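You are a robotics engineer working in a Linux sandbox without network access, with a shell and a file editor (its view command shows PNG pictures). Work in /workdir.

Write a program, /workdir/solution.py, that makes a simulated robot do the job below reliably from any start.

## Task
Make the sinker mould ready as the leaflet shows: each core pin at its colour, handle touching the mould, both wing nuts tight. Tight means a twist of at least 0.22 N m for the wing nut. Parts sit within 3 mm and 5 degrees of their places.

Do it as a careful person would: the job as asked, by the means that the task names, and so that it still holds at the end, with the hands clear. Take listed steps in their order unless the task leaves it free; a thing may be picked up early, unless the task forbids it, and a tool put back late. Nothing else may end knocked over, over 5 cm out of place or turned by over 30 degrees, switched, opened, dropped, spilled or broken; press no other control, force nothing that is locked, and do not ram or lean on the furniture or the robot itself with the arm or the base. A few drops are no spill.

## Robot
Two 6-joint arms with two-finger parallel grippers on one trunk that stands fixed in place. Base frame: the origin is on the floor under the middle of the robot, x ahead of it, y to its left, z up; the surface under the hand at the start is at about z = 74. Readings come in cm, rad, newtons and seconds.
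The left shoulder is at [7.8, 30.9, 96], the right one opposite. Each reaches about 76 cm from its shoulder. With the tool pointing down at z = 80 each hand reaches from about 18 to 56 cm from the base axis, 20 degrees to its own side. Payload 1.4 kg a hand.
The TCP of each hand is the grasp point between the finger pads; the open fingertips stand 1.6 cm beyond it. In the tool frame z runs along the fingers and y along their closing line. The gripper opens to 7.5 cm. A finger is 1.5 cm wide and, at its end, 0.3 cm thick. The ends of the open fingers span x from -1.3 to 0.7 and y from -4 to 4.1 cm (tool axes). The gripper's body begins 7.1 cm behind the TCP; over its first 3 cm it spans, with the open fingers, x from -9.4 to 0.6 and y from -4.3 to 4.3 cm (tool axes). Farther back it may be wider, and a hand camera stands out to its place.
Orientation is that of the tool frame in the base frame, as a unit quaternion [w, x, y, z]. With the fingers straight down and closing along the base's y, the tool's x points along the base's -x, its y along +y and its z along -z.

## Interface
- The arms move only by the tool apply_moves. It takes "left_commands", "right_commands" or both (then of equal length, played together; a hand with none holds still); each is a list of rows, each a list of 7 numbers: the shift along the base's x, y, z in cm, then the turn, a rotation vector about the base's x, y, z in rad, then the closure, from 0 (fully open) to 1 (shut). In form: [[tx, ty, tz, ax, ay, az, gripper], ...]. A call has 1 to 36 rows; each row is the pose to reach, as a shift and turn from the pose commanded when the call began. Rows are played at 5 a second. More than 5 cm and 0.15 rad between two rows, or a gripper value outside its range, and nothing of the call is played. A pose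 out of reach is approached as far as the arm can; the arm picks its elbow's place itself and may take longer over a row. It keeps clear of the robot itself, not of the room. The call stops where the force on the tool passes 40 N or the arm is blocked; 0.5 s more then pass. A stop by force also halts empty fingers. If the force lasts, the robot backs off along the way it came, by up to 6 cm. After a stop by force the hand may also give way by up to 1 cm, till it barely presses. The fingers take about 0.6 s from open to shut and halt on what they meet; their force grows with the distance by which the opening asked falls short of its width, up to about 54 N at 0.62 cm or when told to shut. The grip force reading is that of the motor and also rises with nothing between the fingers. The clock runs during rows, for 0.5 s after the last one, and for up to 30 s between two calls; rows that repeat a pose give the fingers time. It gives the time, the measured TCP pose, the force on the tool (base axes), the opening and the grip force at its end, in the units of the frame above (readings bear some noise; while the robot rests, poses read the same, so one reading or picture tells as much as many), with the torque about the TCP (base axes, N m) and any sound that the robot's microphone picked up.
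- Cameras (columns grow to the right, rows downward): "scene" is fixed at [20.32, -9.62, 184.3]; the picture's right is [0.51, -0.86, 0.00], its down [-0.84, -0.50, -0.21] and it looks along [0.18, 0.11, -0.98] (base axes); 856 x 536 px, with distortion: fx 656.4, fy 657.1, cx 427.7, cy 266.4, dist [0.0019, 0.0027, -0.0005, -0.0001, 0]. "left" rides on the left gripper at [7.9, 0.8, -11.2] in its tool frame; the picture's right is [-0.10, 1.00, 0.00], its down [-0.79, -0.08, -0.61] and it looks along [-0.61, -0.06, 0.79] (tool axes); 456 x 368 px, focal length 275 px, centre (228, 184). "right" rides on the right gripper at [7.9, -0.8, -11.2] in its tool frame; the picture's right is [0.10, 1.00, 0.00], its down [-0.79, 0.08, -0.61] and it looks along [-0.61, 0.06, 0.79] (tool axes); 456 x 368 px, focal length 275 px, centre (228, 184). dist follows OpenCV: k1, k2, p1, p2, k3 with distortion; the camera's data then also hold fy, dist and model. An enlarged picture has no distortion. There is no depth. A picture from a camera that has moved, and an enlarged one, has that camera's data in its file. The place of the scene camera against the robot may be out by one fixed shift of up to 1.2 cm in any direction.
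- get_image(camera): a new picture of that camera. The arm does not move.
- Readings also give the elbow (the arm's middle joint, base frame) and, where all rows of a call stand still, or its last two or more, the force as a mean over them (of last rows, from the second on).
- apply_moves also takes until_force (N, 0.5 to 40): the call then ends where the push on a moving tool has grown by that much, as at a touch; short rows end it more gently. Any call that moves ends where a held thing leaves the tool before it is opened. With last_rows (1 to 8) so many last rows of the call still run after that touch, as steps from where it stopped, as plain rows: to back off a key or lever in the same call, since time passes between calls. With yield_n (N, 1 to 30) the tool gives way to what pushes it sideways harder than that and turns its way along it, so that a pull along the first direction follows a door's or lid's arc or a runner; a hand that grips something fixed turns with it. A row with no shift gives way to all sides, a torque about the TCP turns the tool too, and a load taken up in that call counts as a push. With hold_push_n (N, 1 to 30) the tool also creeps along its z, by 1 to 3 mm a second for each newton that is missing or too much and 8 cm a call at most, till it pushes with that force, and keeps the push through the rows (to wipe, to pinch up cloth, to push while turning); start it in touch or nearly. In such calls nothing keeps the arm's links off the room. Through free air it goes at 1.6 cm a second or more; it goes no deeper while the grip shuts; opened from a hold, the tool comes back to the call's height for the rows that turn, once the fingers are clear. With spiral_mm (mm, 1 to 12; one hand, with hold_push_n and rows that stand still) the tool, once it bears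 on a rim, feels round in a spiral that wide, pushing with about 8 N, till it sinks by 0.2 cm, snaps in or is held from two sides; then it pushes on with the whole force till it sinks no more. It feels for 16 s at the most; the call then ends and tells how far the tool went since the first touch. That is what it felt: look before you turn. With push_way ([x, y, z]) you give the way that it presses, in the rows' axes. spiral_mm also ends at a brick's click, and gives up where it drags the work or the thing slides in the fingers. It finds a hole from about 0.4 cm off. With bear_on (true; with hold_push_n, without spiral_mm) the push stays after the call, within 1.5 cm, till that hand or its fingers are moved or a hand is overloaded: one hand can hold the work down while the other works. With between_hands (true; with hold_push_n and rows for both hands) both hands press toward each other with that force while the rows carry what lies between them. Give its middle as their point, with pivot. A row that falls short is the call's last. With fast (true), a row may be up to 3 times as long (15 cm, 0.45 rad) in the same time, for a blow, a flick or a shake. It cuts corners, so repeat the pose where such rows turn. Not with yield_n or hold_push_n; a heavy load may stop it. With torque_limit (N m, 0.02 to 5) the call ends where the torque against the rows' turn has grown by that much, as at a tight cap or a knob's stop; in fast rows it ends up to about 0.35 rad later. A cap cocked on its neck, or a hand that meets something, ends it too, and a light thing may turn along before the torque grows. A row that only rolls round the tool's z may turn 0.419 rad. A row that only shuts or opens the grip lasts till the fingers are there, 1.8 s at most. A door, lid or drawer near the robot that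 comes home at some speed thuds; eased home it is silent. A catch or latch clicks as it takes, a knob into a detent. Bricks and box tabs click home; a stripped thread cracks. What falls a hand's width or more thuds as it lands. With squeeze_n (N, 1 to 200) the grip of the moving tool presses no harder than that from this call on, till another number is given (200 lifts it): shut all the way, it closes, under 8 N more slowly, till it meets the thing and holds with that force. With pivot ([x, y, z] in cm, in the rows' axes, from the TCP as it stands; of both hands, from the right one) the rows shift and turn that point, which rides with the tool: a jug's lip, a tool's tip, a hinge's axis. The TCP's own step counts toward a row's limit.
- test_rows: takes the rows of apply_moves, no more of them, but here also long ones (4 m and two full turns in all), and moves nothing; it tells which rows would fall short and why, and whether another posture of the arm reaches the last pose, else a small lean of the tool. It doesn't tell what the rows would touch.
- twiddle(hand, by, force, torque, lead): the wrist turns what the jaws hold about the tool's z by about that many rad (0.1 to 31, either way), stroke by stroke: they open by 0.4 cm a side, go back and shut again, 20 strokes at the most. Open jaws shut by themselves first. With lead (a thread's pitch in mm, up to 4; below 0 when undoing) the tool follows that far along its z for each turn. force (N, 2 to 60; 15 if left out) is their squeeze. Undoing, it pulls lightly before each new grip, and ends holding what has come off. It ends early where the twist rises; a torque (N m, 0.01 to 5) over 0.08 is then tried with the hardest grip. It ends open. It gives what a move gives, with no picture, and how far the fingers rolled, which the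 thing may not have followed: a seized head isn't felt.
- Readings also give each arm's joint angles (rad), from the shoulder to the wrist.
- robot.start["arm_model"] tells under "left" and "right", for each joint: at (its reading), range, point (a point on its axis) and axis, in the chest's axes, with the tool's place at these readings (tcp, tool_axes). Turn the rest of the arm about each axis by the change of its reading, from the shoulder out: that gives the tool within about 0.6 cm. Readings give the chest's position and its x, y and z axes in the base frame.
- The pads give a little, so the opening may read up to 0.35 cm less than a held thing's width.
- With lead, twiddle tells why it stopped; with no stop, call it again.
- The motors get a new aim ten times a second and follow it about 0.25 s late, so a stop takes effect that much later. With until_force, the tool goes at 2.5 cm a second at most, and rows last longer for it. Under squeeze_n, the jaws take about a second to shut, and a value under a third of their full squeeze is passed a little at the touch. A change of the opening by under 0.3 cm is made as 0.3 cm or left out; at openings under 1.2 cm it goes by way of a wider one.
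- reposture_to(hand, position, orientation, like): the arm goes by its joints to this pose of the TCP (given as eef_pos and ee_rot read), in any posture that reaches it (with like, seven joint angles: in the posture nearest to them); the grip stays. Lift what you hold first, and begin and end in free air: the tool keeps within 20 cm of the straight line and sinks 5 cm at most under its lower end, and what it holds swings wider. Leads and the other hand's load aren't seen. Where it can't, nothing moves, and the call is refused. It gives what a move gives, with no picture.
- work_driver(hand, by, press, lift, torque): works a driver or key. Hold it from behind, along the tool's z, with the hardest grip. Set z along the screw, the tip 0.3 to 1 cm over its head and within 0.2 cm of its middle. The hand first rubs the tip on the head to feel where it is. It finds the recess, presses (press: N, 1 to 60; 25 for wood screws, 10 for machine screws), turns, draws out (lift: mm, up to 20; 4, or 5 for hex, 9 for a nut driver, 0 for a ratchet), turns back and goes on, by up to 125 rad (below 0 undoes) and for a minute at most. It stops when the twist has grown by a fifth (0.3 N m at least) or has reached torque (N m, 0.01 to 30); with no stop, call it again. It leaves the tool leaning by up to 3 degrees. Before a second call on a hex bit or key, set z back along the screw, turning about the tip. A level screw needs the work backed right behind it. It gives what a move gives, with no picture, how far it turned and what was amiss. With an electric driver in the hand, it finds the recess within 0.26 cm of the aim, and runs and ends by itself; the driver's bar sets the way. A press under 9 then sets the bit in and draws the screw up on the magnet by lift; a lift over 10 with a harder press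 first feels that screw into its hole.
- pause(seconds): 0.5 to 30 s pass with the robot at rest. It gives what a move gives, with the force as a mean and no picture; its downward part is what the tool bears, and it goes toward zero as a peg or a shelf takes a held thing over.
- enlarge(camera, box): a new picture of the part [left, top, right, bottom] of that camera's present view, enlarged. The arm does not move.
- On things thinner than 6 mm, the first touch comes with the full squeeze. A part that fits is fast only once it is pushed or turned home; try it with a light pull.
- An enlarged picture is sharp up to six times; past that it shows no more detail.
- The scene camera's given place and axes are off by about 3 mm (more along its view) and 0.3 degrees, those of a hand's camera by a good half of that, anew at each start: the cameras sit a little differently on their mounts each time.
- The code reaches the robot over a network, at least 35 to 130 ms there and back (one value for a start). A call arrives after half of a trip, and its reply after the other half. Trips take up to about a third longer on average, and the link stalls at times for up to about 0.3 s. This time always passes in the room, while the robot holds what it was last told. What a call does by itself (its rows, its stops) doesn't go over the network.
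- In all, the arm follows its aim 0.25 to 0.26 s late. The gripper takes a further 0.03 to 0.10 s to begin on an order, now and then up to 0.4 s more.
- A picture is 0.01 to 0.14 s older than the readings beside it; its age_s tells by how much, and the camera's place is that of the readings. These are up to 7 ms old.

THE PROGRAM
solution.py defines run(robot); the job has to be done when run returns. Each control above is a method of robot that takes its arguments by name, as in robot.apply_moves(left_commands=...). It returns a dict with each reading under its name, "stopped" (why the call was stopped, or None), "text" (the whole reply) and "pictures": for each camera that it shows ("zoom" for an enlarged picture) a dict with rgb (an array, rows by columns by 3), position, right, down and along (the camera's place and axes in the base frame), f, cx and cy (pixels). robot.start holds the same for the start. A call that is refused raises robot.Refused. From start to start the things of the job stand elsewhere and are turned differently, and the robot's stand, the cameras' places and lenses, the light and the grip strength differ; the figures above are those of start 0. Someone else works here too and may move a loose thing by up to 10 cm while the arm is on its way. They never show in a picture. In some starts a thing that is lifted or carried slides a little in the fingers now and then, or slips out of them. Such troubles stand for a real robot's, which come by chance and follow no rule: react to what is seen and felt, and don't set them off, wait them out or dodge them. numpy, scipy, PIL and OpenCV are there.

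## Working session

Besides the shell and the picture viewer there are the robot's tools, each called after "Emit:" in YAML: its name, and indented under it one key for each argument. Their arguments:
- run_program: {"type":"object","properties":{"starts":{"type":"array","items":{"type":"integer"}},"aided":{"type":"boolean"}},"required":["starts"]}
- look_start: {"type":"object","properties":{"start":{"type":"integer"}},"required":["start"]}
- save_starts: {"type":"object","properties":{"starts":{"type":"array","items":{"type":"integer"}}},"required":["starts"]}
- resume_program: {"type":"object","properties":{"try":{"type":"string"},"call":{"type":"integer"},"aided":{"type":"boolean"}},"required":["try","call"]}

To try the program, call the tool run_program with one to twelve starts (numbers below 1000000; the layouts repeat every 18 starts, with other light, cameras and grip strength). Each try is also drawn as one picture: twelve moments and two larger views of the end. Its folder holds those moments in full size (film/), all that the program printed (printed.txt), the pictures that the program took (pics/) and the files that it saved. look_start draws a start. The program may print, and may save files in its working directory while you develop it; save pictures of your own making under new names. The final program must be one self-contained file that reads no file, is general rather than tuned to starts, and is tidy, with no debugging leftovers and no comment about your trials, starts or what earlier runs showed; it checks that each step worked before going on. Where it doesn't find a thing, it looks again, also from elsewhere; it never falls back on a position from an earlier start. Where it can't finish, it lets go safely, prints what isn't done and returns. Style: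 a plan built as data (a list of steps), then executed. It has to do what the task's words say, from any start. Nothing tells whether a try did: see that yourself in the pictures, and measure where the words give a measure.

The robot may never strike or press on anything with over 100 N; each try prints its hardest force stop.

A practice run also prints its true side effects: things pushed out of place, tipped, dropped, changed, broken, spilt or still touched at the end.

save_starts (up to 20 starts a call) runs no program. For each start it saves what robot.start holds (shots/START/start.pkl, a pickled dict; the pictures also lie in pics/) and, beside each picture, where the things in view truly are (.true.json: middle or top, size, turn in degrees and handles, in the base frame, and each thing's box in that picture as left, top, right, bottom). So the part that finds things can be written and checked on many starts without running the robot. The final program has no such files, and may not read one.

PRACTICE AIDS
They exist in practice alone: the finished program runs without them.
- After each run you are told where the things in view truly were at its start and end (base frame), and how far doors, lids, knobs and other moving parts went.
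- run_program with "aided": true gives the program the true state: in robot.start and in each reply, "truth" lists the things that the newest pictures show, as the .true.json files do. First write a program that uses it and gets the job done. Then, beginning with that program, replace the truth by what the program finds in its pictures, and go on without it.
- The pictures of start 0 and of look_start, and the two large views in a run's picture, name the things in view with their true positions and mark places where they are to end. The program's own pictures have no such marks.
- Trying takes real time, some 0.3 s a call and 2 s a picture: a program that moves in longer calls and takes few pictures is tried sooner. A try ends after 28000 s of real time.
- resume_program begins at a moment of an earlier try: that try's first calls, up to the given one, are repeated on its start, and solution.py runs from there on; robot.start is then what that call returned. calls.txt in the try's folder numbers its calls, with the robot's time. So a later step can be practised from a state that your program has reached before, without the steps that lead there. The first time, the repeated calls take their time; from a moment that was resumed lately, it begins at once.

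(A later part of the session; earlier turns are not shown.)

View /workdir/runs/002_start0/film.png

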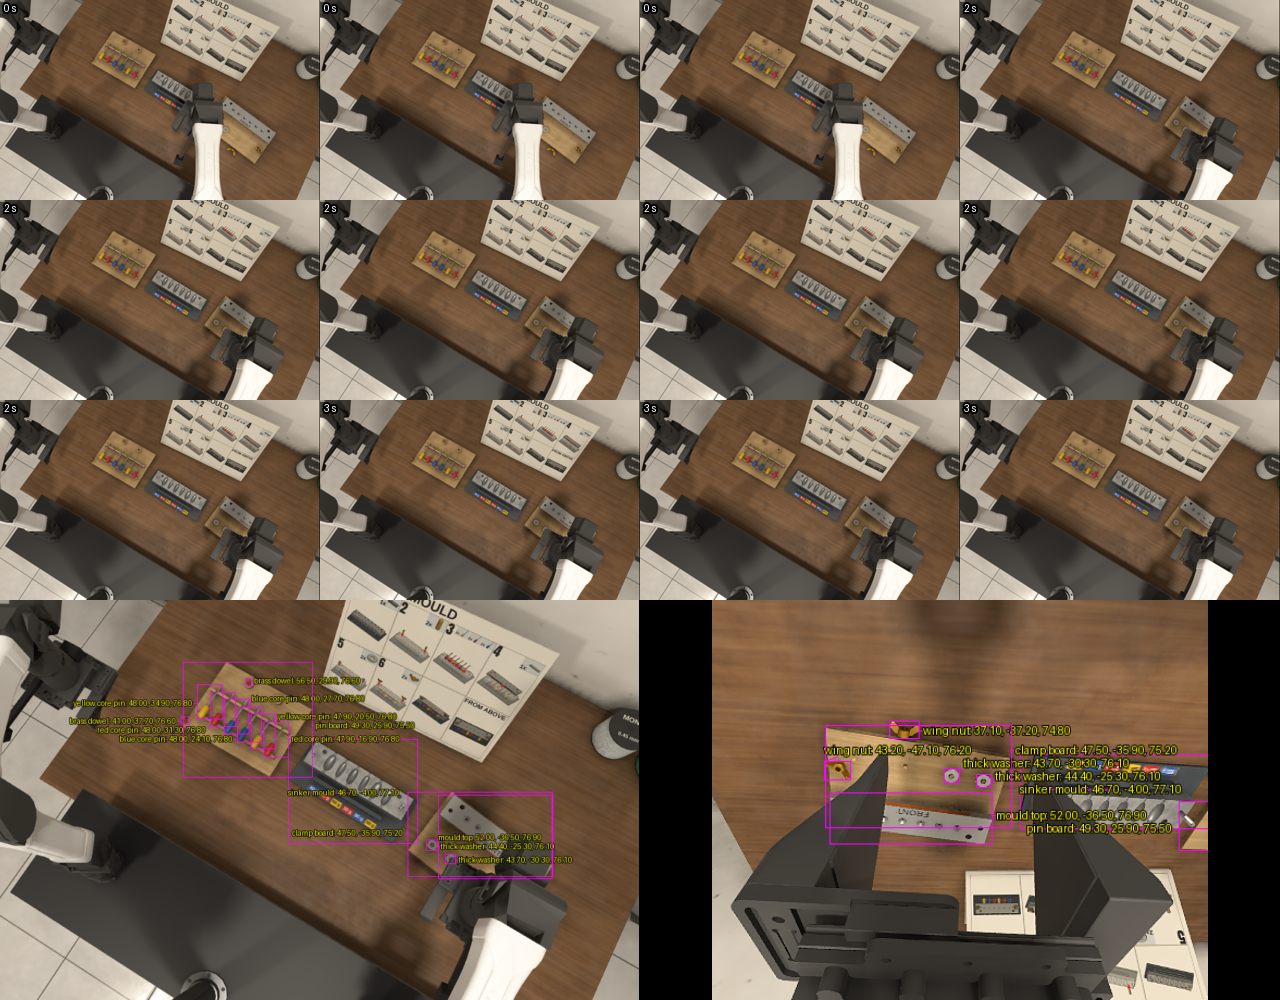

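View /workdir/runs/002_start0/pics/003_zoom.png

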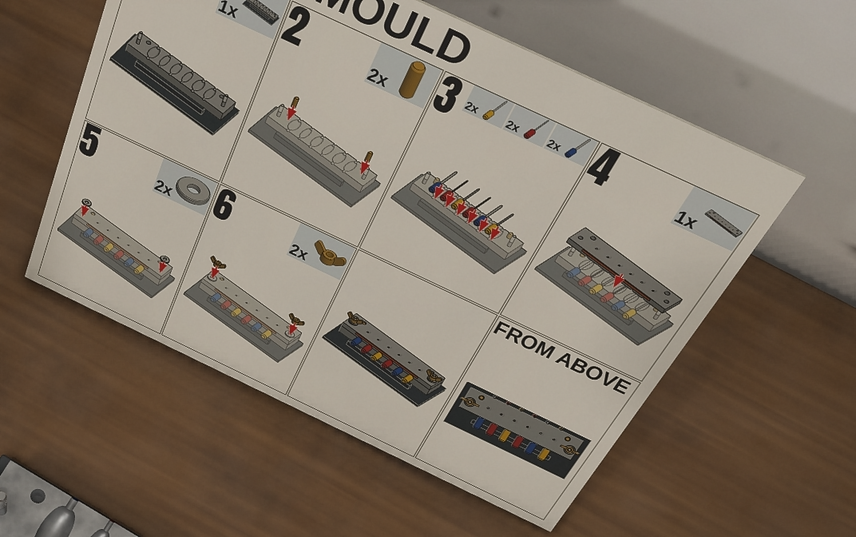

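View /workdir/runs/002_start0/pics/004_zoom.png

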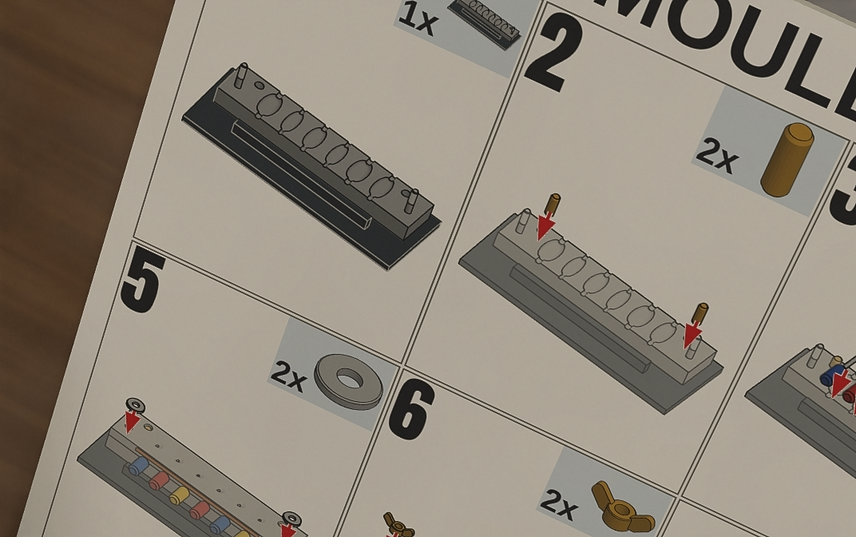

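View /workdir/runs/002_start0/pics/005_zoom.png

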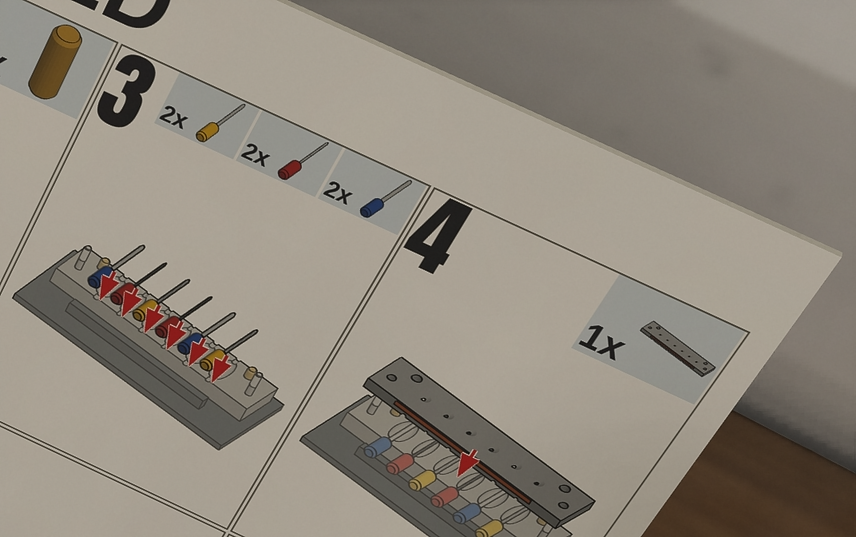

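View /workdir/runs/002_start0/pics/006_zoom.png

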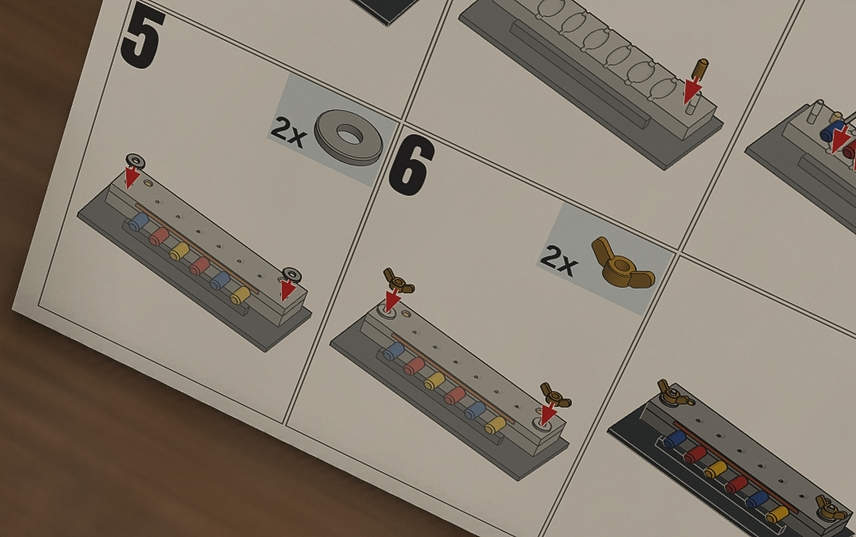

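View /workdir/runs/002_start0/pics/007_zoom.png

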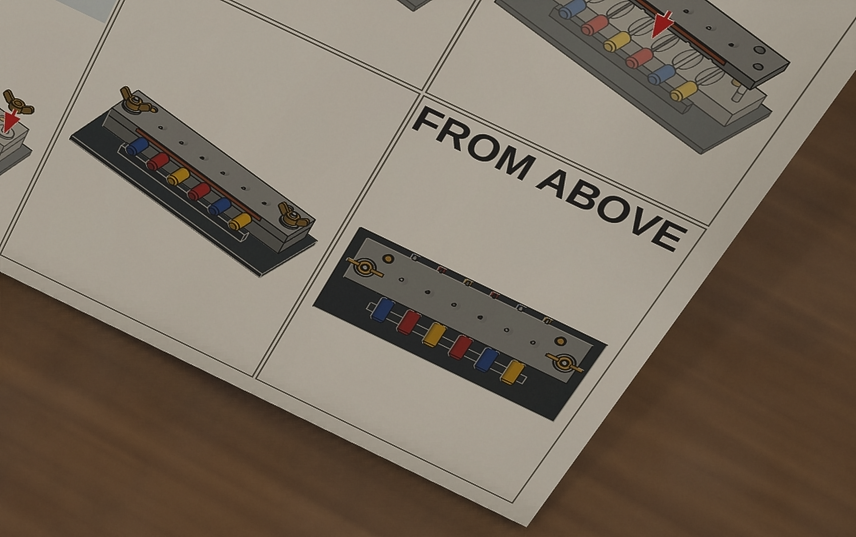

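View /workdir/runs/002_start0/pics/008_zoom.png

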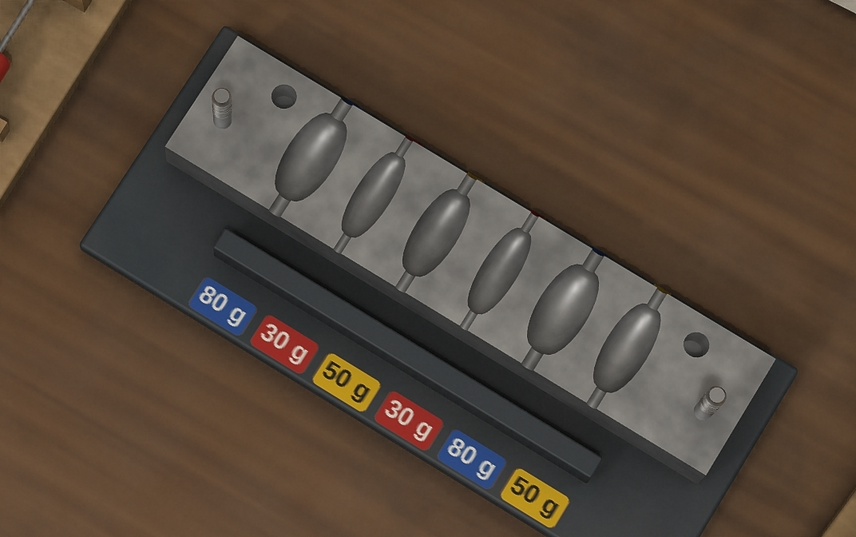

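View /workdir/runs/002_start0/pics/009_zoom.png

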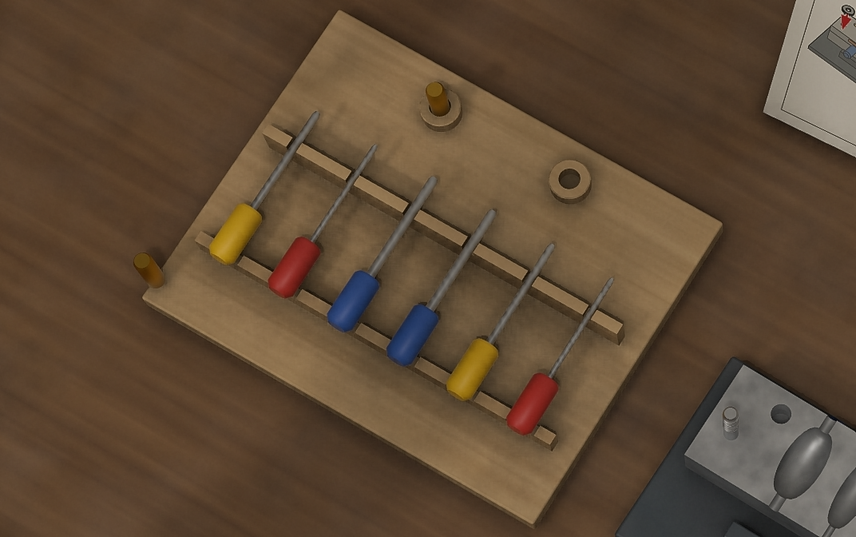

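```bash
cd /workdir; cat > /tmp/a.py <<'E'
import json,pickle,cv2,numpy as np
ims=[]
for s in range(18):
    d=pickle.load(open(f'shots/{s}/start.pkl','rb'))
    th={}
    for c in ('scene','left','right'):
        for t in json.load(open(f'shots/{s}/pics/000_{c}.true.json'))['things']:
            th[(t['name'],tuple(t['centre']))]=t
    p=d['pictures']['scene']
    print('==',s,d['left_eef_pos'],d['right_eef_pos'],d['chest position'],p['position'],p['along'],p['f'],p['rgb'].shape)
    for t in th.values():
        if 'core' in t['name']: continue
        print('   ',t['name'],t['centre'],t['size'],t['yaw'],t['tilt'],t['foot_top_z'])
    print('    pins',[(t['name'][0],t['centre'],t['yaw'],t['tilt']) for t in th.values() if 'core' in t['name']])
    ims.append(p['rgb'][...,::-1])
for k in range(3):
    cv2.imwrite(f'/tmp/m{k}.png',np.vstack([np.hstack(ims[6*k+2*i:6*k+2*i+2]) for i in range(3)]))
E
python3 /tmp/a.py
```

```text
== 0 [27.56, 44.1, 100.68] [29.69, -15.04, 100.49] [0.0, 0.02, 96.0] [ 20.32  -9.62 184.3 ] [ 0.1807  0.1065 -0.9778] 656.4 (536, 856, 3)
    sinker mould [46.7, -4.0, 77.1] [28.0, 11.4, 6.3] -92.0 0 [74.0, 80.3]
    brass dowel [56.5, 29.9, 76.6] [1.0, 1.0, 2.8] 90.0 0 [75.2, 78.0]
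    brass dowel [41.0, 37.7, 76.6] [1.0, 1.0, 2.8] 139.0 0 [75.2, 78.0]
    mould top [52.0, -36.5, 76.9] [25.6, 5.6, 1.4] -98.0 0 [76.2, 77.6]
    thick washer [44.4, -25.3, 76.1] [2.3, 2.3, 0.4] 82.0 0 [75.9, 76.3]
    thick washer [43.7, -30.3, 76.1] [2.3, 2.3, 0.4] 82.0 0 [75.9, 76.3]
    wing nut [37.1, -37.2, 74.8] [4.1, 1.7, 1.9] 77.0 90 [73.6, 76.1]
    wing nut [43.2, -47.1, 76.2] [4.1, 1.7, 1.9] 52.0 0 [75.2, 77.1]
    clamp board [47.5, -35.9, 75.2] [27.0, 17.0, 2.4] -98.0 0 [74.0, 76.4]
    pin board [49.3, 25.9, 75.5] [24.0, 19.0, 3.0] -90.0 0 [74.0, 77.0]
    pins [('b', [48.0, 27.7, 76.8], -90.0, 0), ('r', [48.0, 31.3, 76.8], -90.0, 0), ('y', [48.0, 34.9, 76.8], -90.0, 0), ('r', [47.9, 16.9, 76.8], -90.0, 0), ('b', [48.0, 24.1, 76.8], -90.0, 0), ('y', [47.9, 20.5, 76.8], -90.0, 0)]
== 1 [24.24, 48.93, 95.9] [28.02, -43.72, 98.47] [0.01, -0.0, 95.99] [ 14.28   8.58 182.75] [ 0.2705 -0.0771 -0.9596] 642.4 (536, 856, 3)
    sinker mould [48.6, 6.0, 77.1] [28.0, 11.4, 6.3] -89.0 0 [74.0, 80.3]
    brass dowel [59.0, 39.6, 76.6] [1.0, 1.0, 2.8] 96.0 0 [75.2, 78.0]
    brass dowel [45.7, 52.2, 75.4] [1.0, 1.0, 2.8] 143.0 0 [74.0, 76.8]
    mould top [58.4, -25.6, 76.9] [25.6, 5.6, 1.4] -95.0 0 [76.2, 77.6]
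    thick washer [50.3, -14.9, 76.1] [2.3, 2.3, 0.4] 85.0 0 [75.9, 76.3]
    thick washer [49.8, -19.8, 76.1] [2.3, 2.3, 0.4] 85.0 0 [75.9, 76.3]
    wing nut [36.2, -24.3, 75.0] [4.1, 1.7, 1.9] -13.0 0 [74.0, 75.9]
    wing nut [46.3, -40.6, 74.8] [4.1, 1.7, 1.9] -8.0 128 [73.5, 76.0]
    pin board [52.3, 34.9, 75.5] [24.0, 19.0, 3.0] -84.0 0 [74.0, 77.0]
    clamp board [53.9, -25.2, 75.2] [27.0, 17.0, 2.4] -95.0 0 [74.0, 76.4]
    pins [('b', [50.8, 36.5, 76.8], -84.0, 0), ('r', [50.4, 40.1, 76.8], -84.0, 0), ('y', [50.1, 43.7, 76.8], -84.0, 0), ('r', [51.9, 25.8, 76.8], -84.0, 0), ('b', [51.2, 32.9, 76.8], -84.0, 0), ('y', [51.5, 29.4, 76.8], -84.0, 0)]
== 2 [27.9, 44.4, 99.11] [28.15, -17.9, 101.29] [0.01, -0.02, 96.01] [   1.73 -123.36  114.35] [ 0.3662  0.9006 -0.234 ] 716.9 (536, 856, 3)
    sinker mould [49.4, -6.0, 77.1] [28.0, 11.4, 6.3] -94.0 0 [74.0, 80.3]
    brass dowel [59.3, 31.6, 76.6] [1.0, 1.0, 2.8] 91.0 0 [75.2, 78.0]
    brass dowel [37.8, 8.3, 75.4] [1.0, 1.0, 2.8] -82.0 0 [74.0, 76.8]
    mould top [53.6, -36.1, 76.9] [25.6, 5.6, 1.4] -79.0 0 [76.2, 77.6]
    thick washer [42.8, -28.0, 76.1] [2.3, 2.3, 0.4] 101.0 0 [75.9, 76.3]
    thick washer [43.8, -32.9, 76.1] [2.3, 2.3, 0.4] 101.0 0 [75.9, 76.3]
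    wing nut [45.1, -39.8, 76.2] [4.1, 1.7, 1.9] -79.0 0 [75.2, 77.1]
    wing nut [41.7, -49.1, 75.3] [4.1, 1.7, 1.9] 164.0 47 [73.1, 77.6]
    pin board [52.1, 27.5, 75.5] [24.0, 19.0, 3.0] -89.0 0 [74.0, 77.0]
    clamp board [49.2, -37.0, 75.2] [27.0, 17.0, 2.4] -79.0 0 [74.0, 76.4]
    pins [('b', [50.8, 29.3, 76.8], -89.0, 0), ('r', [50.7, 32.9, 76.8], -89.0, 0), ('y', [50.7, 36.5, 76.8], -89.0, 0), ('r', [51.0, 18.5, 76.8], -89.0, 0), ('b', [50.9, 25.7, 76.8], -89.0, 0), ('y', [51.0, 22.1, 76.8], -89.0, 0)]
== 3 [27.83, 44.42, 101.76] [24.75, -48.21, 98.8] [0.01, -0.02, 96.0] [  5.86 -10.31 180.94] [ 0.3864  0.1282 -0.9134] 653.3 (536, 856, 3)
    sinker mould [44.0, -5.6, 77.1] [28.0, 11.4, 6.3] -92.0 0 [74.0, 80.3]
    brass dowel [56.6, 31.6, 76.6] [1.0, 1.0, 2.8] 85.0 0 [75.2, 78.0]
    brass dowel [60.7, 5.6, 75.4] [1.0, 1.0, 2.8] 153.0 0 [74.0, 76.8]
    mould top [58.2, -38.5, 76.9] [25.6, 5.6, 1.4] -99.0 0 [76.2, 77.6]
    thick washer [50.9, -27.2, 76.1] [2.3, 2.3, 0.4] 81.0 0 [75.9, 76.3]
    thick washer [50.1, -32.1, 76.1] [2.3, 2.3, 0.4] 81.0 0 [75.9, 76.3]
    wing nut [36.3, -36.3, 75.0] [4.1, 1.7, 1.9] -153.0 0 [74.0, 75.9]
    wing nut [45.7, -51.4, 75.3] [4.1, 1.7, 1.9] 81.0 45 [73.2, 77.4]
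    pin board [49.1, 28.3, 75.5] [24.0, 19.0, 3.0] -95.0 0 [74.0, 77.0]
    clamp board [53.7, -37.8, 75.2] [27.0, 17.0, 2.4] -99.0 0 [74.0, 76.4]
    pins [('b', [47.9, 30.2, 76.8], -95.0, 0), ('r', [48.3, 33.8, 76.8], -95.0, 0), ('y', [48.6, 37.4, 76.8], -95.0, 0), ('r', [46.9, 19.5, 76.8], -95.0, 0), ('b', [47.6, 26.6, 76.8], -95.0, 0), ('y', [47.3, 23.0, 76.8], -95.0, 0)]
== 4 [27.93, 43.01, 95.94] [31.59, -23.49, 96.11] [-0.01, 0.02, 95.99] [ 7.0000e-02 -4.1480e+01  1.7074e+02] [ 0.4295  0.3656 -0.8257] 690.9 (536, 856, 3)
    sinker mould [44.4, -5.5, 77.1] [28.0, 11.4, 6.3] -99.0 0 [74.0, 80.3]
    brass dowel [55.3, 28.3, 76.6] [1.0, 1.0, 2.8] 93.0 0 [75.2, 78.0]
    brass dowel [40.8, 12.1, 76.6] [1.0, 1.0, 2.8] -24.0 0 [75.2, 78.0]
    mould top [57.9, -39.8, 76.9] [25.6, 5.6, 1.4] -93.0 0 [76.2, 77.6]
    thick washer [49.5, -29.2, 76.1] [2.3, 2.3, 0.4] 87.0 0 [75.9, 76.3]
    thick washer [49.2, -34.2, 76.1] [2.3, 2.3, 0.4] 87.0 0 [75.9, 76.3]
    wing nut [39.5, -38.7, 75.0] [4.1, 1.7, 1.9] 76.0 0 [74.0, 75.9]
    wing nut [50.1, -49.3, 76.2] [4.1, 1.7, 1.9] 41.0 0 [75.2, 77.1]
    pin board [48.3, 23.9, 75.5] [24.0, 19.0, 3.0] -87.0 0 [74.0, 77.0]
    clamp board [53.4, -39.5, 75.2] [27.0, 17.0, 2.4] -93.0 0 [74.0, 76.4]
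    pins [('b', [46.9, 25.6, 76.8], -87.0, 0), ('r', [46.7, 29.2, 76.8], -87.0, 0), ('y', [46.5, 32.8, 76.8], -87.0, 0), ('r', [47.5, 14.8, 76.8], -87.0, 0), ('b', [47.1, 22.0, 76.8], -87.0, 0), ('y', [47.3, 18.4, 76.8], -87.0, 0)]
== 5 [31.52, 11.7, 96.12] [32.91, -21.62, 96.11] [0.01, -0.01, 95.99] [-27.01 -74.15 178.14] [ 0.5062  0.4844 -0.7135] 716.9 (536, 856, 3)
    sinker mould [46.5, -5.7, 77.1] [28.0, 11.4, 6.3] -93.0 0 [74.0, 80.3]
    brass dowel [38.2, 35.5, 76.6] [1.0, 1.0, 2.8] -79.0 0 [75.2, 78.0]
    mould top [54.7, -35.9, 76.9] [25.6, 5.6, 1.4] -90.0 0 [76.2, 77.6]
    thick washer [45.8, -25.9, 76.1] [2.3, 2.3, 0.4] 90.0 0 [75.9, 76.3]
    thick washer [45.8, -30.9, 76.1] [2.3, 2.3, 0.4] 90.0 0 [75.9, 76.3]
    wing nut [39.8, -38.6, 75.0] [4.1, 1.7, 1.9] 47.0 0 [74.0, 75.9]
    wing nut [37.4, -47.9, 75.0] [4.1, 1.7, 1.9] -33.0 0 [74.0, 75.9]
    pin board [47.2, 27.2, 75.5] [24.0, 19.0, 3.0] -88.0 0 [74.0, 77.0]
    clamp board [50.2, -35.9, 75.2] [27.0, 17.0, 2.4] -90.0 0 [74.0, 76.4]
    pins [('b', [45.8, 29.0, 76.8], -88.0, 0), ('r', [45.7, 32.6, 76.8], -88.0, 0), ('y', [45.6, 36.2, 76.8], -88.0, 0), ('r', [46.2, 18.2, 76.8], -88.0, 0), ('b', [45.9, 25.4, 76.8], -88.0, 0), ('y', [46.1, 21.8, 76.8], -88.0, 0)]
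== 6 [26.1, 46.06, 95.94] [30.71, -12.64, 100.85] [0.0, 0.02, 95.99] [  25.4  -101.52  170.62] [ 0.2086  0.7377 -0.6421] 716.9 (536, 856, 3)
    sinker mould [52.8, 0.0, 77.1] [28.0, 11.4, 6.3] -89.0 0 [74.0, 80.3]
    brass dowel [63.7, 34.9, 76.6] [1.0, 1.0, 2.8] 93.0 0 [75.2, 78.0]
    brass dowel [45.0, 42.7, 75.4] [1.0, 1.0, 2.8] 4.0 0 [74.0, 76.8]
    mould top [59.7, -32.3, 76.9] [25.6, 5.6, 1.4] -82.0 0 [76.2, 77.6]
    thick washer [49.4, -23.5, 76.1] [2.3, 2.3, 0.4] 98.0 0 [75.9, 76.3]
    thick washer [50.1, -28.5, 76.1] [2.3, 2.3, 0.4] 98.0 0 [75.9, 76.3]
    wing nut [44.8, -33.5, 75.0] [4.1, 1.7, 1.9] 52.0 0 [74.0, 75.9]
    wing nut [53.9, -38.4, 76.2] [4.1, 1.7, 1.9] 130.0 0 [75.2, 77.1]
    pin board [56.8, 30.5, 75.5] [24.0, 19.0, 3.0] -87.0 0 [74.0, 77.0]
    clamp board [55.2, -32.9, 75.2] [27.0, 17.0, 2.4] -82.0 0 [74.0, 76.4]
    pins [('b', [55.4, 32.2, 76.8], -87.0, 0), ('r', [55.2, 35.8, 76.8], -87.0, 0), ('y', [54.9, 39.4, 76.8], -87.0, 0), ('r', [56.0, 21.4, 76.8], -87.0, 0), ('b', [55.6, 28.6, 76.8], -87.0, 0), ('y', [55.8, 25.0, 76.8], -87.0, 0)]
== 7 [26.09, 46.73, 95.93] [31.3, -10.7, 96.17] [-0.01, -0.01, 96.01] [ 19.32 -78.26 139.04] [ 0.3468  0.7268 -0.5929] 673.7 (536, 856, 3)
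    sinker mould [49.8, -0.6, 77.1] [28.0, 11.4, 6.3] -83.0 0 [74.0, 80.3]
    brass dowel [65.9, 36.9, 76.6] [1.0, 1.0, 2.8] 86.0 0 [75.2, 78.0]
    brass dowel [62.4, 45.1, 76.6] [1.0, 1.0, 2.8] -152.0 0 [75.2, 78.0]
    mould top [61.6, -33.3, 76.9] [25.6, 5.6, 1.4] -86.0 0 [76.2, 77.6]
    thick washer [51.9, -23.9, 76.1] [2.3, 2.3, 0.4] 94.0 0 [75.9, 76.3]
    thick washer [52.3, -28.9, 76.1] [2.3, 2.3, 0.4] 94.0 0 [75.9, 76.3]
    wing nut [42.9, -33.9, 75.0] [4.1, 1.7, 1.9] -44.0 0 [74.0, 75.9]
    wing nut [51.7, -41.3, 76.2] [4.1, 1.7, 1.9] 143.0 0 [75.2, 77.1]
    clamp board [57.1, -33.6, 75.2] [27.0, 17.0, 2.4] -86.0 0 [74.0, 76.4]
    pin board [58.5, 33.4, 75.5] [24.0, 19.0, 3.0] -94.0 0 [74.0, 77.0]
    pins [('b', [57.3, 35.3, 76.8], -94.0, 0), ('r', [57.5, 38.9, 76.8], -94.0, 0), ('y', [57.8, 42.5, 76.8], -94.0, 0), ('r', [56.6, 24.6, 76.8], -94.0, 0), ('b', [57.1, 31.7, 76.8], -94.0, 0), ('y', [56.8, 28.2, 76.8], -94.0, 0)]
== 8 [24.91, 47.86, 99.65] [31.34, -10.85, 99.06] [0.01, -0.0, 95.99] [ 29.68  72.27 156.23] [ 0.228  -0.6318 -0.7409] 539.5 (536, 856, 3)
    sinker mould [54.5, 4.5, 77.1] [28.0, 11.4, 6.3] -93.0 0 [74.0, 80.3]
    brass dowel [61.9, 41.6, 76.6] [1.0, 1.0, 2.8] 92.0 0 [75.2, 78.0]
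    brass dowel [64.6, 9.2, 75.4] [1.0, 1.0, 2.8] -52.0 0 [74.0, 76.8]
    mould top [56.1, -27.7, 76.9] [25.6, 5.6, 1.4] -65.0 0 [76.2, 77.6]
    thick washer [43.7, -22.5, 76.1] [2.3, 2.3, 0.4] 115.0 0 [75.9, 76.3]
    thick washer [45.9, -27.0, 76.1] [2.3, 2.3, 0.4] 115.0 0 [75.9, 76.3]
    wing nut [47.5, -32.9, 76.2] [4.1, 1.7, 1.9] -54.0 0 [75.2, 77.1]
    wing nut [52.3, -47.3, 74.8] [4.1, 1.7, 1.9] -170.0 128 [73.5, 76.0]
    clamp board [52.1, -29.6, 75.2] [27.0, 17.0, 2.4] -65.0 0 [74.0, 76.4]
    pin board [54.9, 37.4, 75.5] [24.0, 19.0, 3.0] -88.0 0 [74.0, 77.0]
    pins [('b', [53.5, 39.1, 76.8], -88.0, 0), ('r', [53.4, 42.7, 76.8], -88.0, 0), ('y', [53.3, 46.3, 76.8], -88.0, 0), ('r', [53.8, 28.3, 76.8], -88.0, 0), ('b', [53.6, 35.5, 76.8], -88.0, 0), ('y', [53.7, 31.9, 76.8], -88.0, 0)]
== 9 [27.13, 45.17, 95.83] [25.31, -47.64, 99.21] [0.0, -0.0, 96.0] [ 24.19  60.84 162.55] [ 0.2344 -0.608  -0.7585] 602.5 (536, 856, 3)
    sinker mould [50.7, -3.3, 77.1] [28.0, 11.4, 6.3] -88.0 0 [74.0, 80.3]
    brass dowel [60.7, 30.8, 76.6] [1.0, 1.0, 2.8] 86.0 0 [75.2, 78.0]
    brass dowel [40.3, 14.3, 75.4] [1.0, 1.0, 2.8] -152.0 0 [74.0, 76.8]
    mould top [54.9, -34.0, 76.9] [25.6, 5.6, 1.4] -87.0 0 [76.2, 77.6]
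    thick washer [45.4, -24.5, 76.1] [2.3, 2.3, 0.4] 93.0 0 [75.9, 76.3]
    thick washer [45.7, -29.5, 76.1] [2.3, 2.3, 0.4] 93.0 0 [75.9, 76.3]
    wing nut [46.1, -36.5, 76.2] [4.1, 1.7, 1.9] -87.0 0 [75.2, 77.1]
    wing nut [48.2, -55.2, 75.0] [4.1, 1.7, 1.9] 15.0 0 [74.0, 75.9]
    clamp board [50.4, -34.2, 75.2] [27.0, 17.0, 2.4] -87.0 0 [74.0, 76.4]
    pin board [53.3, 27.2, 75.5] [24.0, 19.0, 3.0] -94.0 0 [74.0, 77.0]
    pins [('b', [52.1, 29.1, 76.8], -94.0, 0), ('r', [52.3, 32.7, 76.8], -94.0, 0), ('y', [52.6, 36.3, 76.8], -94.0, 0), ('r', [51.4, 18.4, 76.8], -94.0, 0), ('b', [51.8, 25.5, 76.8], -94.0, 0), ('y', [51.6, 21.9, 76.8], -94.0, 0)]
== 10 [27.53, 44.2, 95.78] [24.39, -48.25, 95.95] [0.01, -0.01, 95.98] [  7.06  39.46 169.02] [ 0.3217 -0.4015 -0.8575] 480.4 (536, 856, 3)
    sinker mould [49.2, -5.2, 77.1] [28.0, 11.4, 6.3] -92.0 0 [74.0, 80.3]
    brass dowel [58.9, 31.1, 76.6] [1.0, 1.0, 2.8] 101.0 0 [75.2, 78.0]
    brass dowel [48.4, 13.0, 76.6] [1.0, 1.0, 2.8] 48.0 0 [75.2, 78.0]
    mould top [57.5, -36.0, 76.9] [25.6, 5.6, 1.4] -94.0 0 [76.2, 77.6]
    thick washer [49.3, -25.4, 76.1] [2.3, 2.3, 0.4] 86.0 0 [75.9, 76.3]
    thick washer [48.9, -30.4, 76.1] [2.3, 2.3, 0.4] 86.0 0 [75.9, 76.3]
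    wing nut [39.6, -35.8, 75.0] [4.1, 1.7, 1.9] 131.0 0 [74.0, 75.9]
    wing nut [40.4, -53.5, 75.0] [4.1, 1.7, 1.9] 77.0 0 [74.0, 75.9]
    pin board [52.6, 25.8, 75.5] [24.0, 19.0, 3.0] -79.0 0 [74.0, 77.0]
    clamp board [53.0, -35.7, 75.2] [27.0, 17.0, 2.4] -94.0 0 [74.0, 76.4]
    pins [('b', [51.0, 27.3, 76.8], -79.0, 0), ('r', [50.3, 30.8, 76.8], -79.0, 0), ('y', [49.6, 34.3, 76.8], -79.0, 0), ('r', [53.1, 16.7, 76.8], -79.0, 0), ('b', [51.7, 23.7, 76.8], -79.0, 0), ('y', [52.4, 20.2, 76.8], -79.0, 0)]
== 11 [28.07, 43.85, 100.3] [33.65, -20.54, 96.09] [-0.0, 0.01, 96.01] [ -9.3  -94.19 166.47] [ 0.4208  0.6574 -0.6251] 716.9 (536, 856, 3)
    sinker mould [50.6, -4.8, 77.1] [28.0, 11.4, 6.3] -85.0 0 [74.0, 80.3]
    brass dowel [60.1, 29.4, 76.6] [1.0, 1.0, 2.8] 94.0 0 [75.2, 78.0]
    brass dowel [38.6, 21.6, 75.4] [1.0, 1.0, 2.8] -25.0 0 [74.0, 76.8]
    mould top [52.7, -35.7, 76.9] [25.6, 5.6, 1.4] -71.0 0 [76.2, 77.6]
    thick washer [40.9, -29.1, 76.1] [2.3, 2.3, 0.4] 109.0 0 [75.9, 76.3]
    thick washer [42.5, -33.8, 76.1] [2.3, 2.3, 0.4] 109.0 0 [75.9, 76.3]
    wing nut [38.9, -42.8, 75.0] [4.1, 1.7, 1.9] 29.0 0 [74.0, 75.9]
    wing nut [45.4, -48.0, 76.2] [4.1, 1.7, 1.9] -47.0 0 [75.2, 77.1]
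    clamp board [48.4, -37.1, 75.2] [27.0, 17.0, 2.4] -71.0 0 [74.0, 76.4]
    pin board [53.2, 24.9, 75.5] [24.0, 19.0, 3.0] -86.0 0 [74.0, 77.0]
    pins [('b', [51.8, 26.6, 76.8], -86.0, 0), ('r', [51.5, 30.2, 76.8], -86.0, 0), ('y', [51.3, 33.8, 76.8], -86.0, 0), ('r', [52.6, 15.8, 76.8], -86.0, 0), ('b', [52.1, 23.0, 76.8], -86.0, 0), ('y', [52.3, 19.4, 76.8], -86.0, 0)]
== 12 [26.43, 45.87, 99.17] [26.02, -46.63, 95.85] [-0.02, -0.0, 96.01] [ 14.04 -42.24 171.91] [ 0.3776  0.3984 -0.8359] 614.6 (536, 856, 3)
    sinker mould [55.6, -0.5, 77.1] [28.0, 11.4, 6.3] -90.0 0 [74.0, 80.3]
    brass dowel [64.3, 36.0, 76.6] [1.0, 1.0, 2.8] 94.0 0 [75.2, 78.0]
    brass dowel [65.5, -5.5, 75.4] [1.0, 1.0, 2.8] 73.0 0 [74.0, 76.8]
    mould top [60.1, -34.2, 76.9] [25.6, 5.6, 1.4] -86.0 0 [76.2, 77.6]
    thick washer [50.4, -24.8, 76.1] [2.3, 2.3, 0.4] 94.0 0 [75.9, 76.3]
    thick washer [50.8, -29.8, 76.1] [2.3, 2.3, 0.4] 94.0 0 [75.9, 76.3]
    wing nut [45.9, -36.3, 75.3] [4.1, 1.7, 1.9] 19.0 41 [73.1, 77.5]
    wing nut [51.9, -39.6, 76.2] [4.1, 1.7, 1.9] 70.0 0 [75.2, 77.1]
    clamp board [55.6, -34.5, 75.2] [27.0, 17.0, 2.4] -86.0 0 [74.0, 76.4]
    pin board [57.4, 31.5, 75.5] [24.0, 19.0, 3.0] -86.0 0 [74.0, 77.0]
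    pins [('b', [55.9, 33.2, 76.8], -86.0, 0), ('r', [55.7, 36.8, 76.8], -86.0, 0), ('y', [55.4, 40.4, 76.8], -86.0, 0), ('r', [56.7, 22.4, 76.8], -86.0, 0), ('b', [56.2, 29.6, 76.8], -86.0, 0), ('y', [56.4, 26.0, 76.8], -86.0, 0)]
== 13 [28.77, 42.62, 95.68] [28.84, -16.78, 98.33] [0.01, 0.01, 96.0] [  5.44 -69.64 153.8 ] [ 0.5425  0.4928 -0.6803] 656.9 (536, 856, 3)
    sinker mould [61.6, -11.3, 77.1] [28.0, 11.4, 6.3] -88.0 0 [74.0, 80.3]
    brass dowel [68.2, 24.3, 76.6] [1.0, 1.0, 2.8] 91.0 0 [75.2, 78.0]
    brass dowel [47.3, 14.0, 75.4] [1.0, 1.0, 2.8] -101.0 0 [74.0, 76.8]
    mould top [65.7, -42.8, 76.9] [25.6, 5.6, 1.4] -91.0 0 [76.2, 77.6]
    thick washer [56.9, -32.6, 76.1] [2.3, 2.3, 0.4] 89.0 0 [75.9, 76.3]
    thick washer [56.8, -37.6, 76.1] [2.3, 2.3, 0.4] 89.0 0 [75.9, 76.3]
    wing nut [48.8, -41.7, 75.0] [4.1, 1.7, 1.9] -166.0 0 [74.0, 75.9]
    wing nut [52.8, -55.3, 76.2] [4.1, 1.7, 1.9] -88.0 0 [75.2, 77.1]
    pin board [61.1, 20.1, 75.5] [24.0, 19.0, 3.0] -89.0 0 [74.0, 77.0]
    pins [('b', [59.8, 21.9, 76.8], -89.0, 0), ('r', [59.7, 25.5, 76.8], -89.0, 0), ('y', [59.6, 29.1, 76.8], -89.0, 0), ('r', [60.0, 11.1, 76.8], -89.0, 0), ('b', [59.8, 18.3, 76.8], -89.0, 0), ('y', [59.9, 14.7, 76.8], -89.0, 0)]
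== 14 [27.75, 43.96, 95.89] [24.65, -48.51, 98.39] [-0.01, 0.01, 96.0] [ 22.21  -4.76 185.22] [ 0.224   0.0378 -0.9739] 639.9 (536, 856, 3)
    sinker mould [48.4, -4.5, 77.1] [28.0, 11.4, 6.3] -85.0 0 [74.0, 80.3]
    brass dowel [55.3, 27.7, 76.6] [1.0, 1.0, 2.8] 91.0 0 [75.2, 78.0]
    brass dowel [37.2, 3.1, 75.4] [1.0, 1.0, 2.8] 25.0 0 [74.0, 76.8]
    mould top [55.9, -36.2, 76.9] [25.6, 5.6, 1.4] -89.0 0 [76.2, 77.6]
    thick washer [46.7, -26.3, 76.1] [2.3, 2.3, 0.4] 91.0 0 [75.9, 76.3]
    thick washer [46.8, -31.3, 76.1] [2.3, 2.3, 0.4] 91.0 0 [75.9, 76.3]
    wing nut [45.3, -35.9, 76.2] [4.1, 1.7, 1.9] 48.0 0 [75.2, 77.1]
    wing nut [49.8, -50.7, 75.0] [4.1, 1.7, 1.9] -167.0 0 [74.0, 75.9]
    pin board [48.2, 23.6, 75.5] [24.0, 19.0, 3.0] -89.0 0 [74.0, 77.0]
    clamp board [51.4, -36.2, 75.2] [27.0, 17.0, 2.4] -89.0 0 [74.0, 76.4]
    pins [('b', [46.8, 25.4, 76.8], -89.0, 0), ('r', [46.7, 29.0, 76.8], -89.0, 0), ('y', [46.7, 32.6, 76.8], -89.0, 0), ('r', [47.0, 14.6, 76.8], -89.0, 0), ('b', [46.9, 21.8, 76.8], -89.0, 0), ('y', [47.0, 18.2, 76.8], -89.0, 0)]
== 15 [25.32, 47.51, 101.98] [27.03, -45.24, 95.91] [-0.01, 0.0, 96.0] [ 31.13 -77.07 152.96] [ 0.1791  0.69   -0.7013] 497.0 (536, 856, 3)
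    sinker mould [55.1, 1.3, 77.1] [28.0, 11.4, 6.3] -92.0 0 [74.0, 80.3]
    brass dowel [63.3, 33.6, 76.6] [1.0, 1.0, 2.8] 67.0 0 [75.2, 78.0]
    brass dowel [41.1, 14.3, 75.4] [1.0, 1.0, 2.8] -88.0 0 [74.0, 76.8]
    mould top [63.5, -28.5, 76.9] [25.6, 5.6, 1.4] -89.0 0 [76.2, 77.6]
    thick washer [54.3, -18.7, 76.1] [2.3, 2.3, 0.4] 91.0 0 [75.9, 76.3]
    thick washer [54.4, -23.7, 76.1] [2.3, 2.3, 0.4] 91.0 0 [75.9, 76.3]
    wing nut [47.9, -26.3, 74.9] [4.1, 1.7, 1.9] 81.0 90 [74.0, 75.8]
    wing nut [51.7, -47.7, 75.0] [4.1, 1.7, 1.9] 60.0 0 [74.0, 75.9]
    clamp board [59.0, -28.6, 75.2] [27.0, 17.0, 2.4] -89.0 0 [74.0, 76.4]
    pin board [55.1, 32.7, 75.5] [24.0, 19.0, 3.0] -113.0 0 [74.0, 77.0]
    pins [('b', [54.6, 34.9, 76.8], -113.0, 0), ('r', [56.0, 38.2, 76.8], -113.0, 0), ('y', [57.4, 41.5, 76.8], -113.0, 0), ('r', [50.3, 24.9, 76.8], -113.0, 0), ('b', [53.2, 31.6, 76.8], -113.0, 0), ('y', [51.8, 28.3, 76.8], -113.0, 0)]
== 16 [29.18, 16.09, 99.38] [30.29, -13.48, 96.17] [-0.01, 0.02, 96.0] [-29.49 -72.11 175.3 ] [ 0.5575  0.5054 -0.6586] 716.9 (536, 856, 3)
    sinker mould [44.6, 1.4, 77.1] [28.0, 11.4, 6.3] -93.0 0 [74.0, 80.3]
    brass dowel [55.4, 34.4, 76.6] [1.0, 1.0, 2.8] 83.0 0 [75.2, 78.0]
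    brass dowel [57.0, -2.6, 75.4] [1.0, 1.0, 2.8] 12.0 0 [74.0, 76.8]
    mould top [55.1, -34.9, 76.9] [25.6, 5.6, 1.4] -109.0 0 [76.2, 77.6]
    thick washer [49.9, -22.5, 76.1] [2.3, 2.3, 0.4] 71.0 0 [75.9, 76.3]
    thick washer [48.2, -27.2, 76.1] [2.3, 2.3, 0.4] 71.0 0 [75.9, 76.3]
    wing nut [40.6, -29.1, 74.8] [4.1, 1.7, 1.9] -104.0 128 [73.5, 76.0]
    wing nut [38.5, -37.2, 74.8] [4.1, 1.7, 1.9] 87.0 90 [73.6, 76.1]
    pin board [47.7, 31.3, 75.5] [24.0, 19.0, 3.0] -97.0 0 [74.0, 77.0]
    clamp board [50.9, -33.4, 75.2] [27.0, 17.0, 2.4] -109.0 0 [74.0, 76.4]
    pins [('b', [46.7, 33.2, 76.8], -97.0, 0), ('r', [47.1, 36.8, 76.8], -97.0, 0), ('y', [47.5, 40.4, 76.8], -97.0, 0), ('r', [45.4, 22.5, 76.8], -97.0, 0), ('b', [46.2, 29.6, 76.8], -97.0, 0), ('y', [45.8, 26.1, 76.8], -97.0, 0)]
== 17 [24.08, 48.92, 102.08] [26.52, -5.26, 100.73] [-0.02, -0.01, 95.99] [ 19.32 -63.25 154.62] [ 0.2451  0.6302 -0.7367] 483.9 (536, 856, 3)
    sinker mould [45.5, 6.1, 77.1] [28.0, 11.4, 6.3] -92.0 0 [74.0, 80.3]
    brass dowel [58.1, 43.0, 76.6] [1.0, 1.0, 2.8] 97.0 0 [75.2, 78.0]
    brass dowel [67.7, 31.2, 75.4] [1.0, 1.0, 2.8] -142.0 0 [74.0, 76.8]
    mould top [53.6, -27.3, 76.9] [25.6, 5.6, 1.4] -94.0 0 [76.2, 77.6]
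    thick washer [45.4, -16.6, 76.1] [2.3, 2.3, 0.4] 86.0 0 [75.9, 76.3]
    thick washer [45.0, -21.6, 76.1] [2.3, 2.3, 0.4] 86.0 0 [75.9, 76.3]
    wing nut [39.1, -26.8, 75.0] [4.1, 1.7, 1.9] 50.0 0 [74.0, 75.9]
    wing nut [38.1, -39.8, 74.9] [4.1, 1.7, 1.9] -66.0 90 [74.0, 75.7]
    pin board [51.4, 38.1, 75.5] [24.0, 19.0, 3.0] -83.0 0 [74.0, 77.0]
    clamp board [49.1, -26.9, 75.2] [27.0, 17.0, 2.4] -94.0 0 [74.0, 76.4]
    pins [('b', [49.9, 39.7, 76.8], -83.0, 0), ('r', [49.5, 43.3, 76.8], -83.0, 0), ('y', [49.0, 46.9, 76.8], -83.0, 0), ('r', [51.3, 29.0, 76.8], -83.0, 0), ('b', [50.4, 36.2, 76.8], -83.0, 0), ('y', [50.8, 32.6, 76.8], -83.0, 0)]
```

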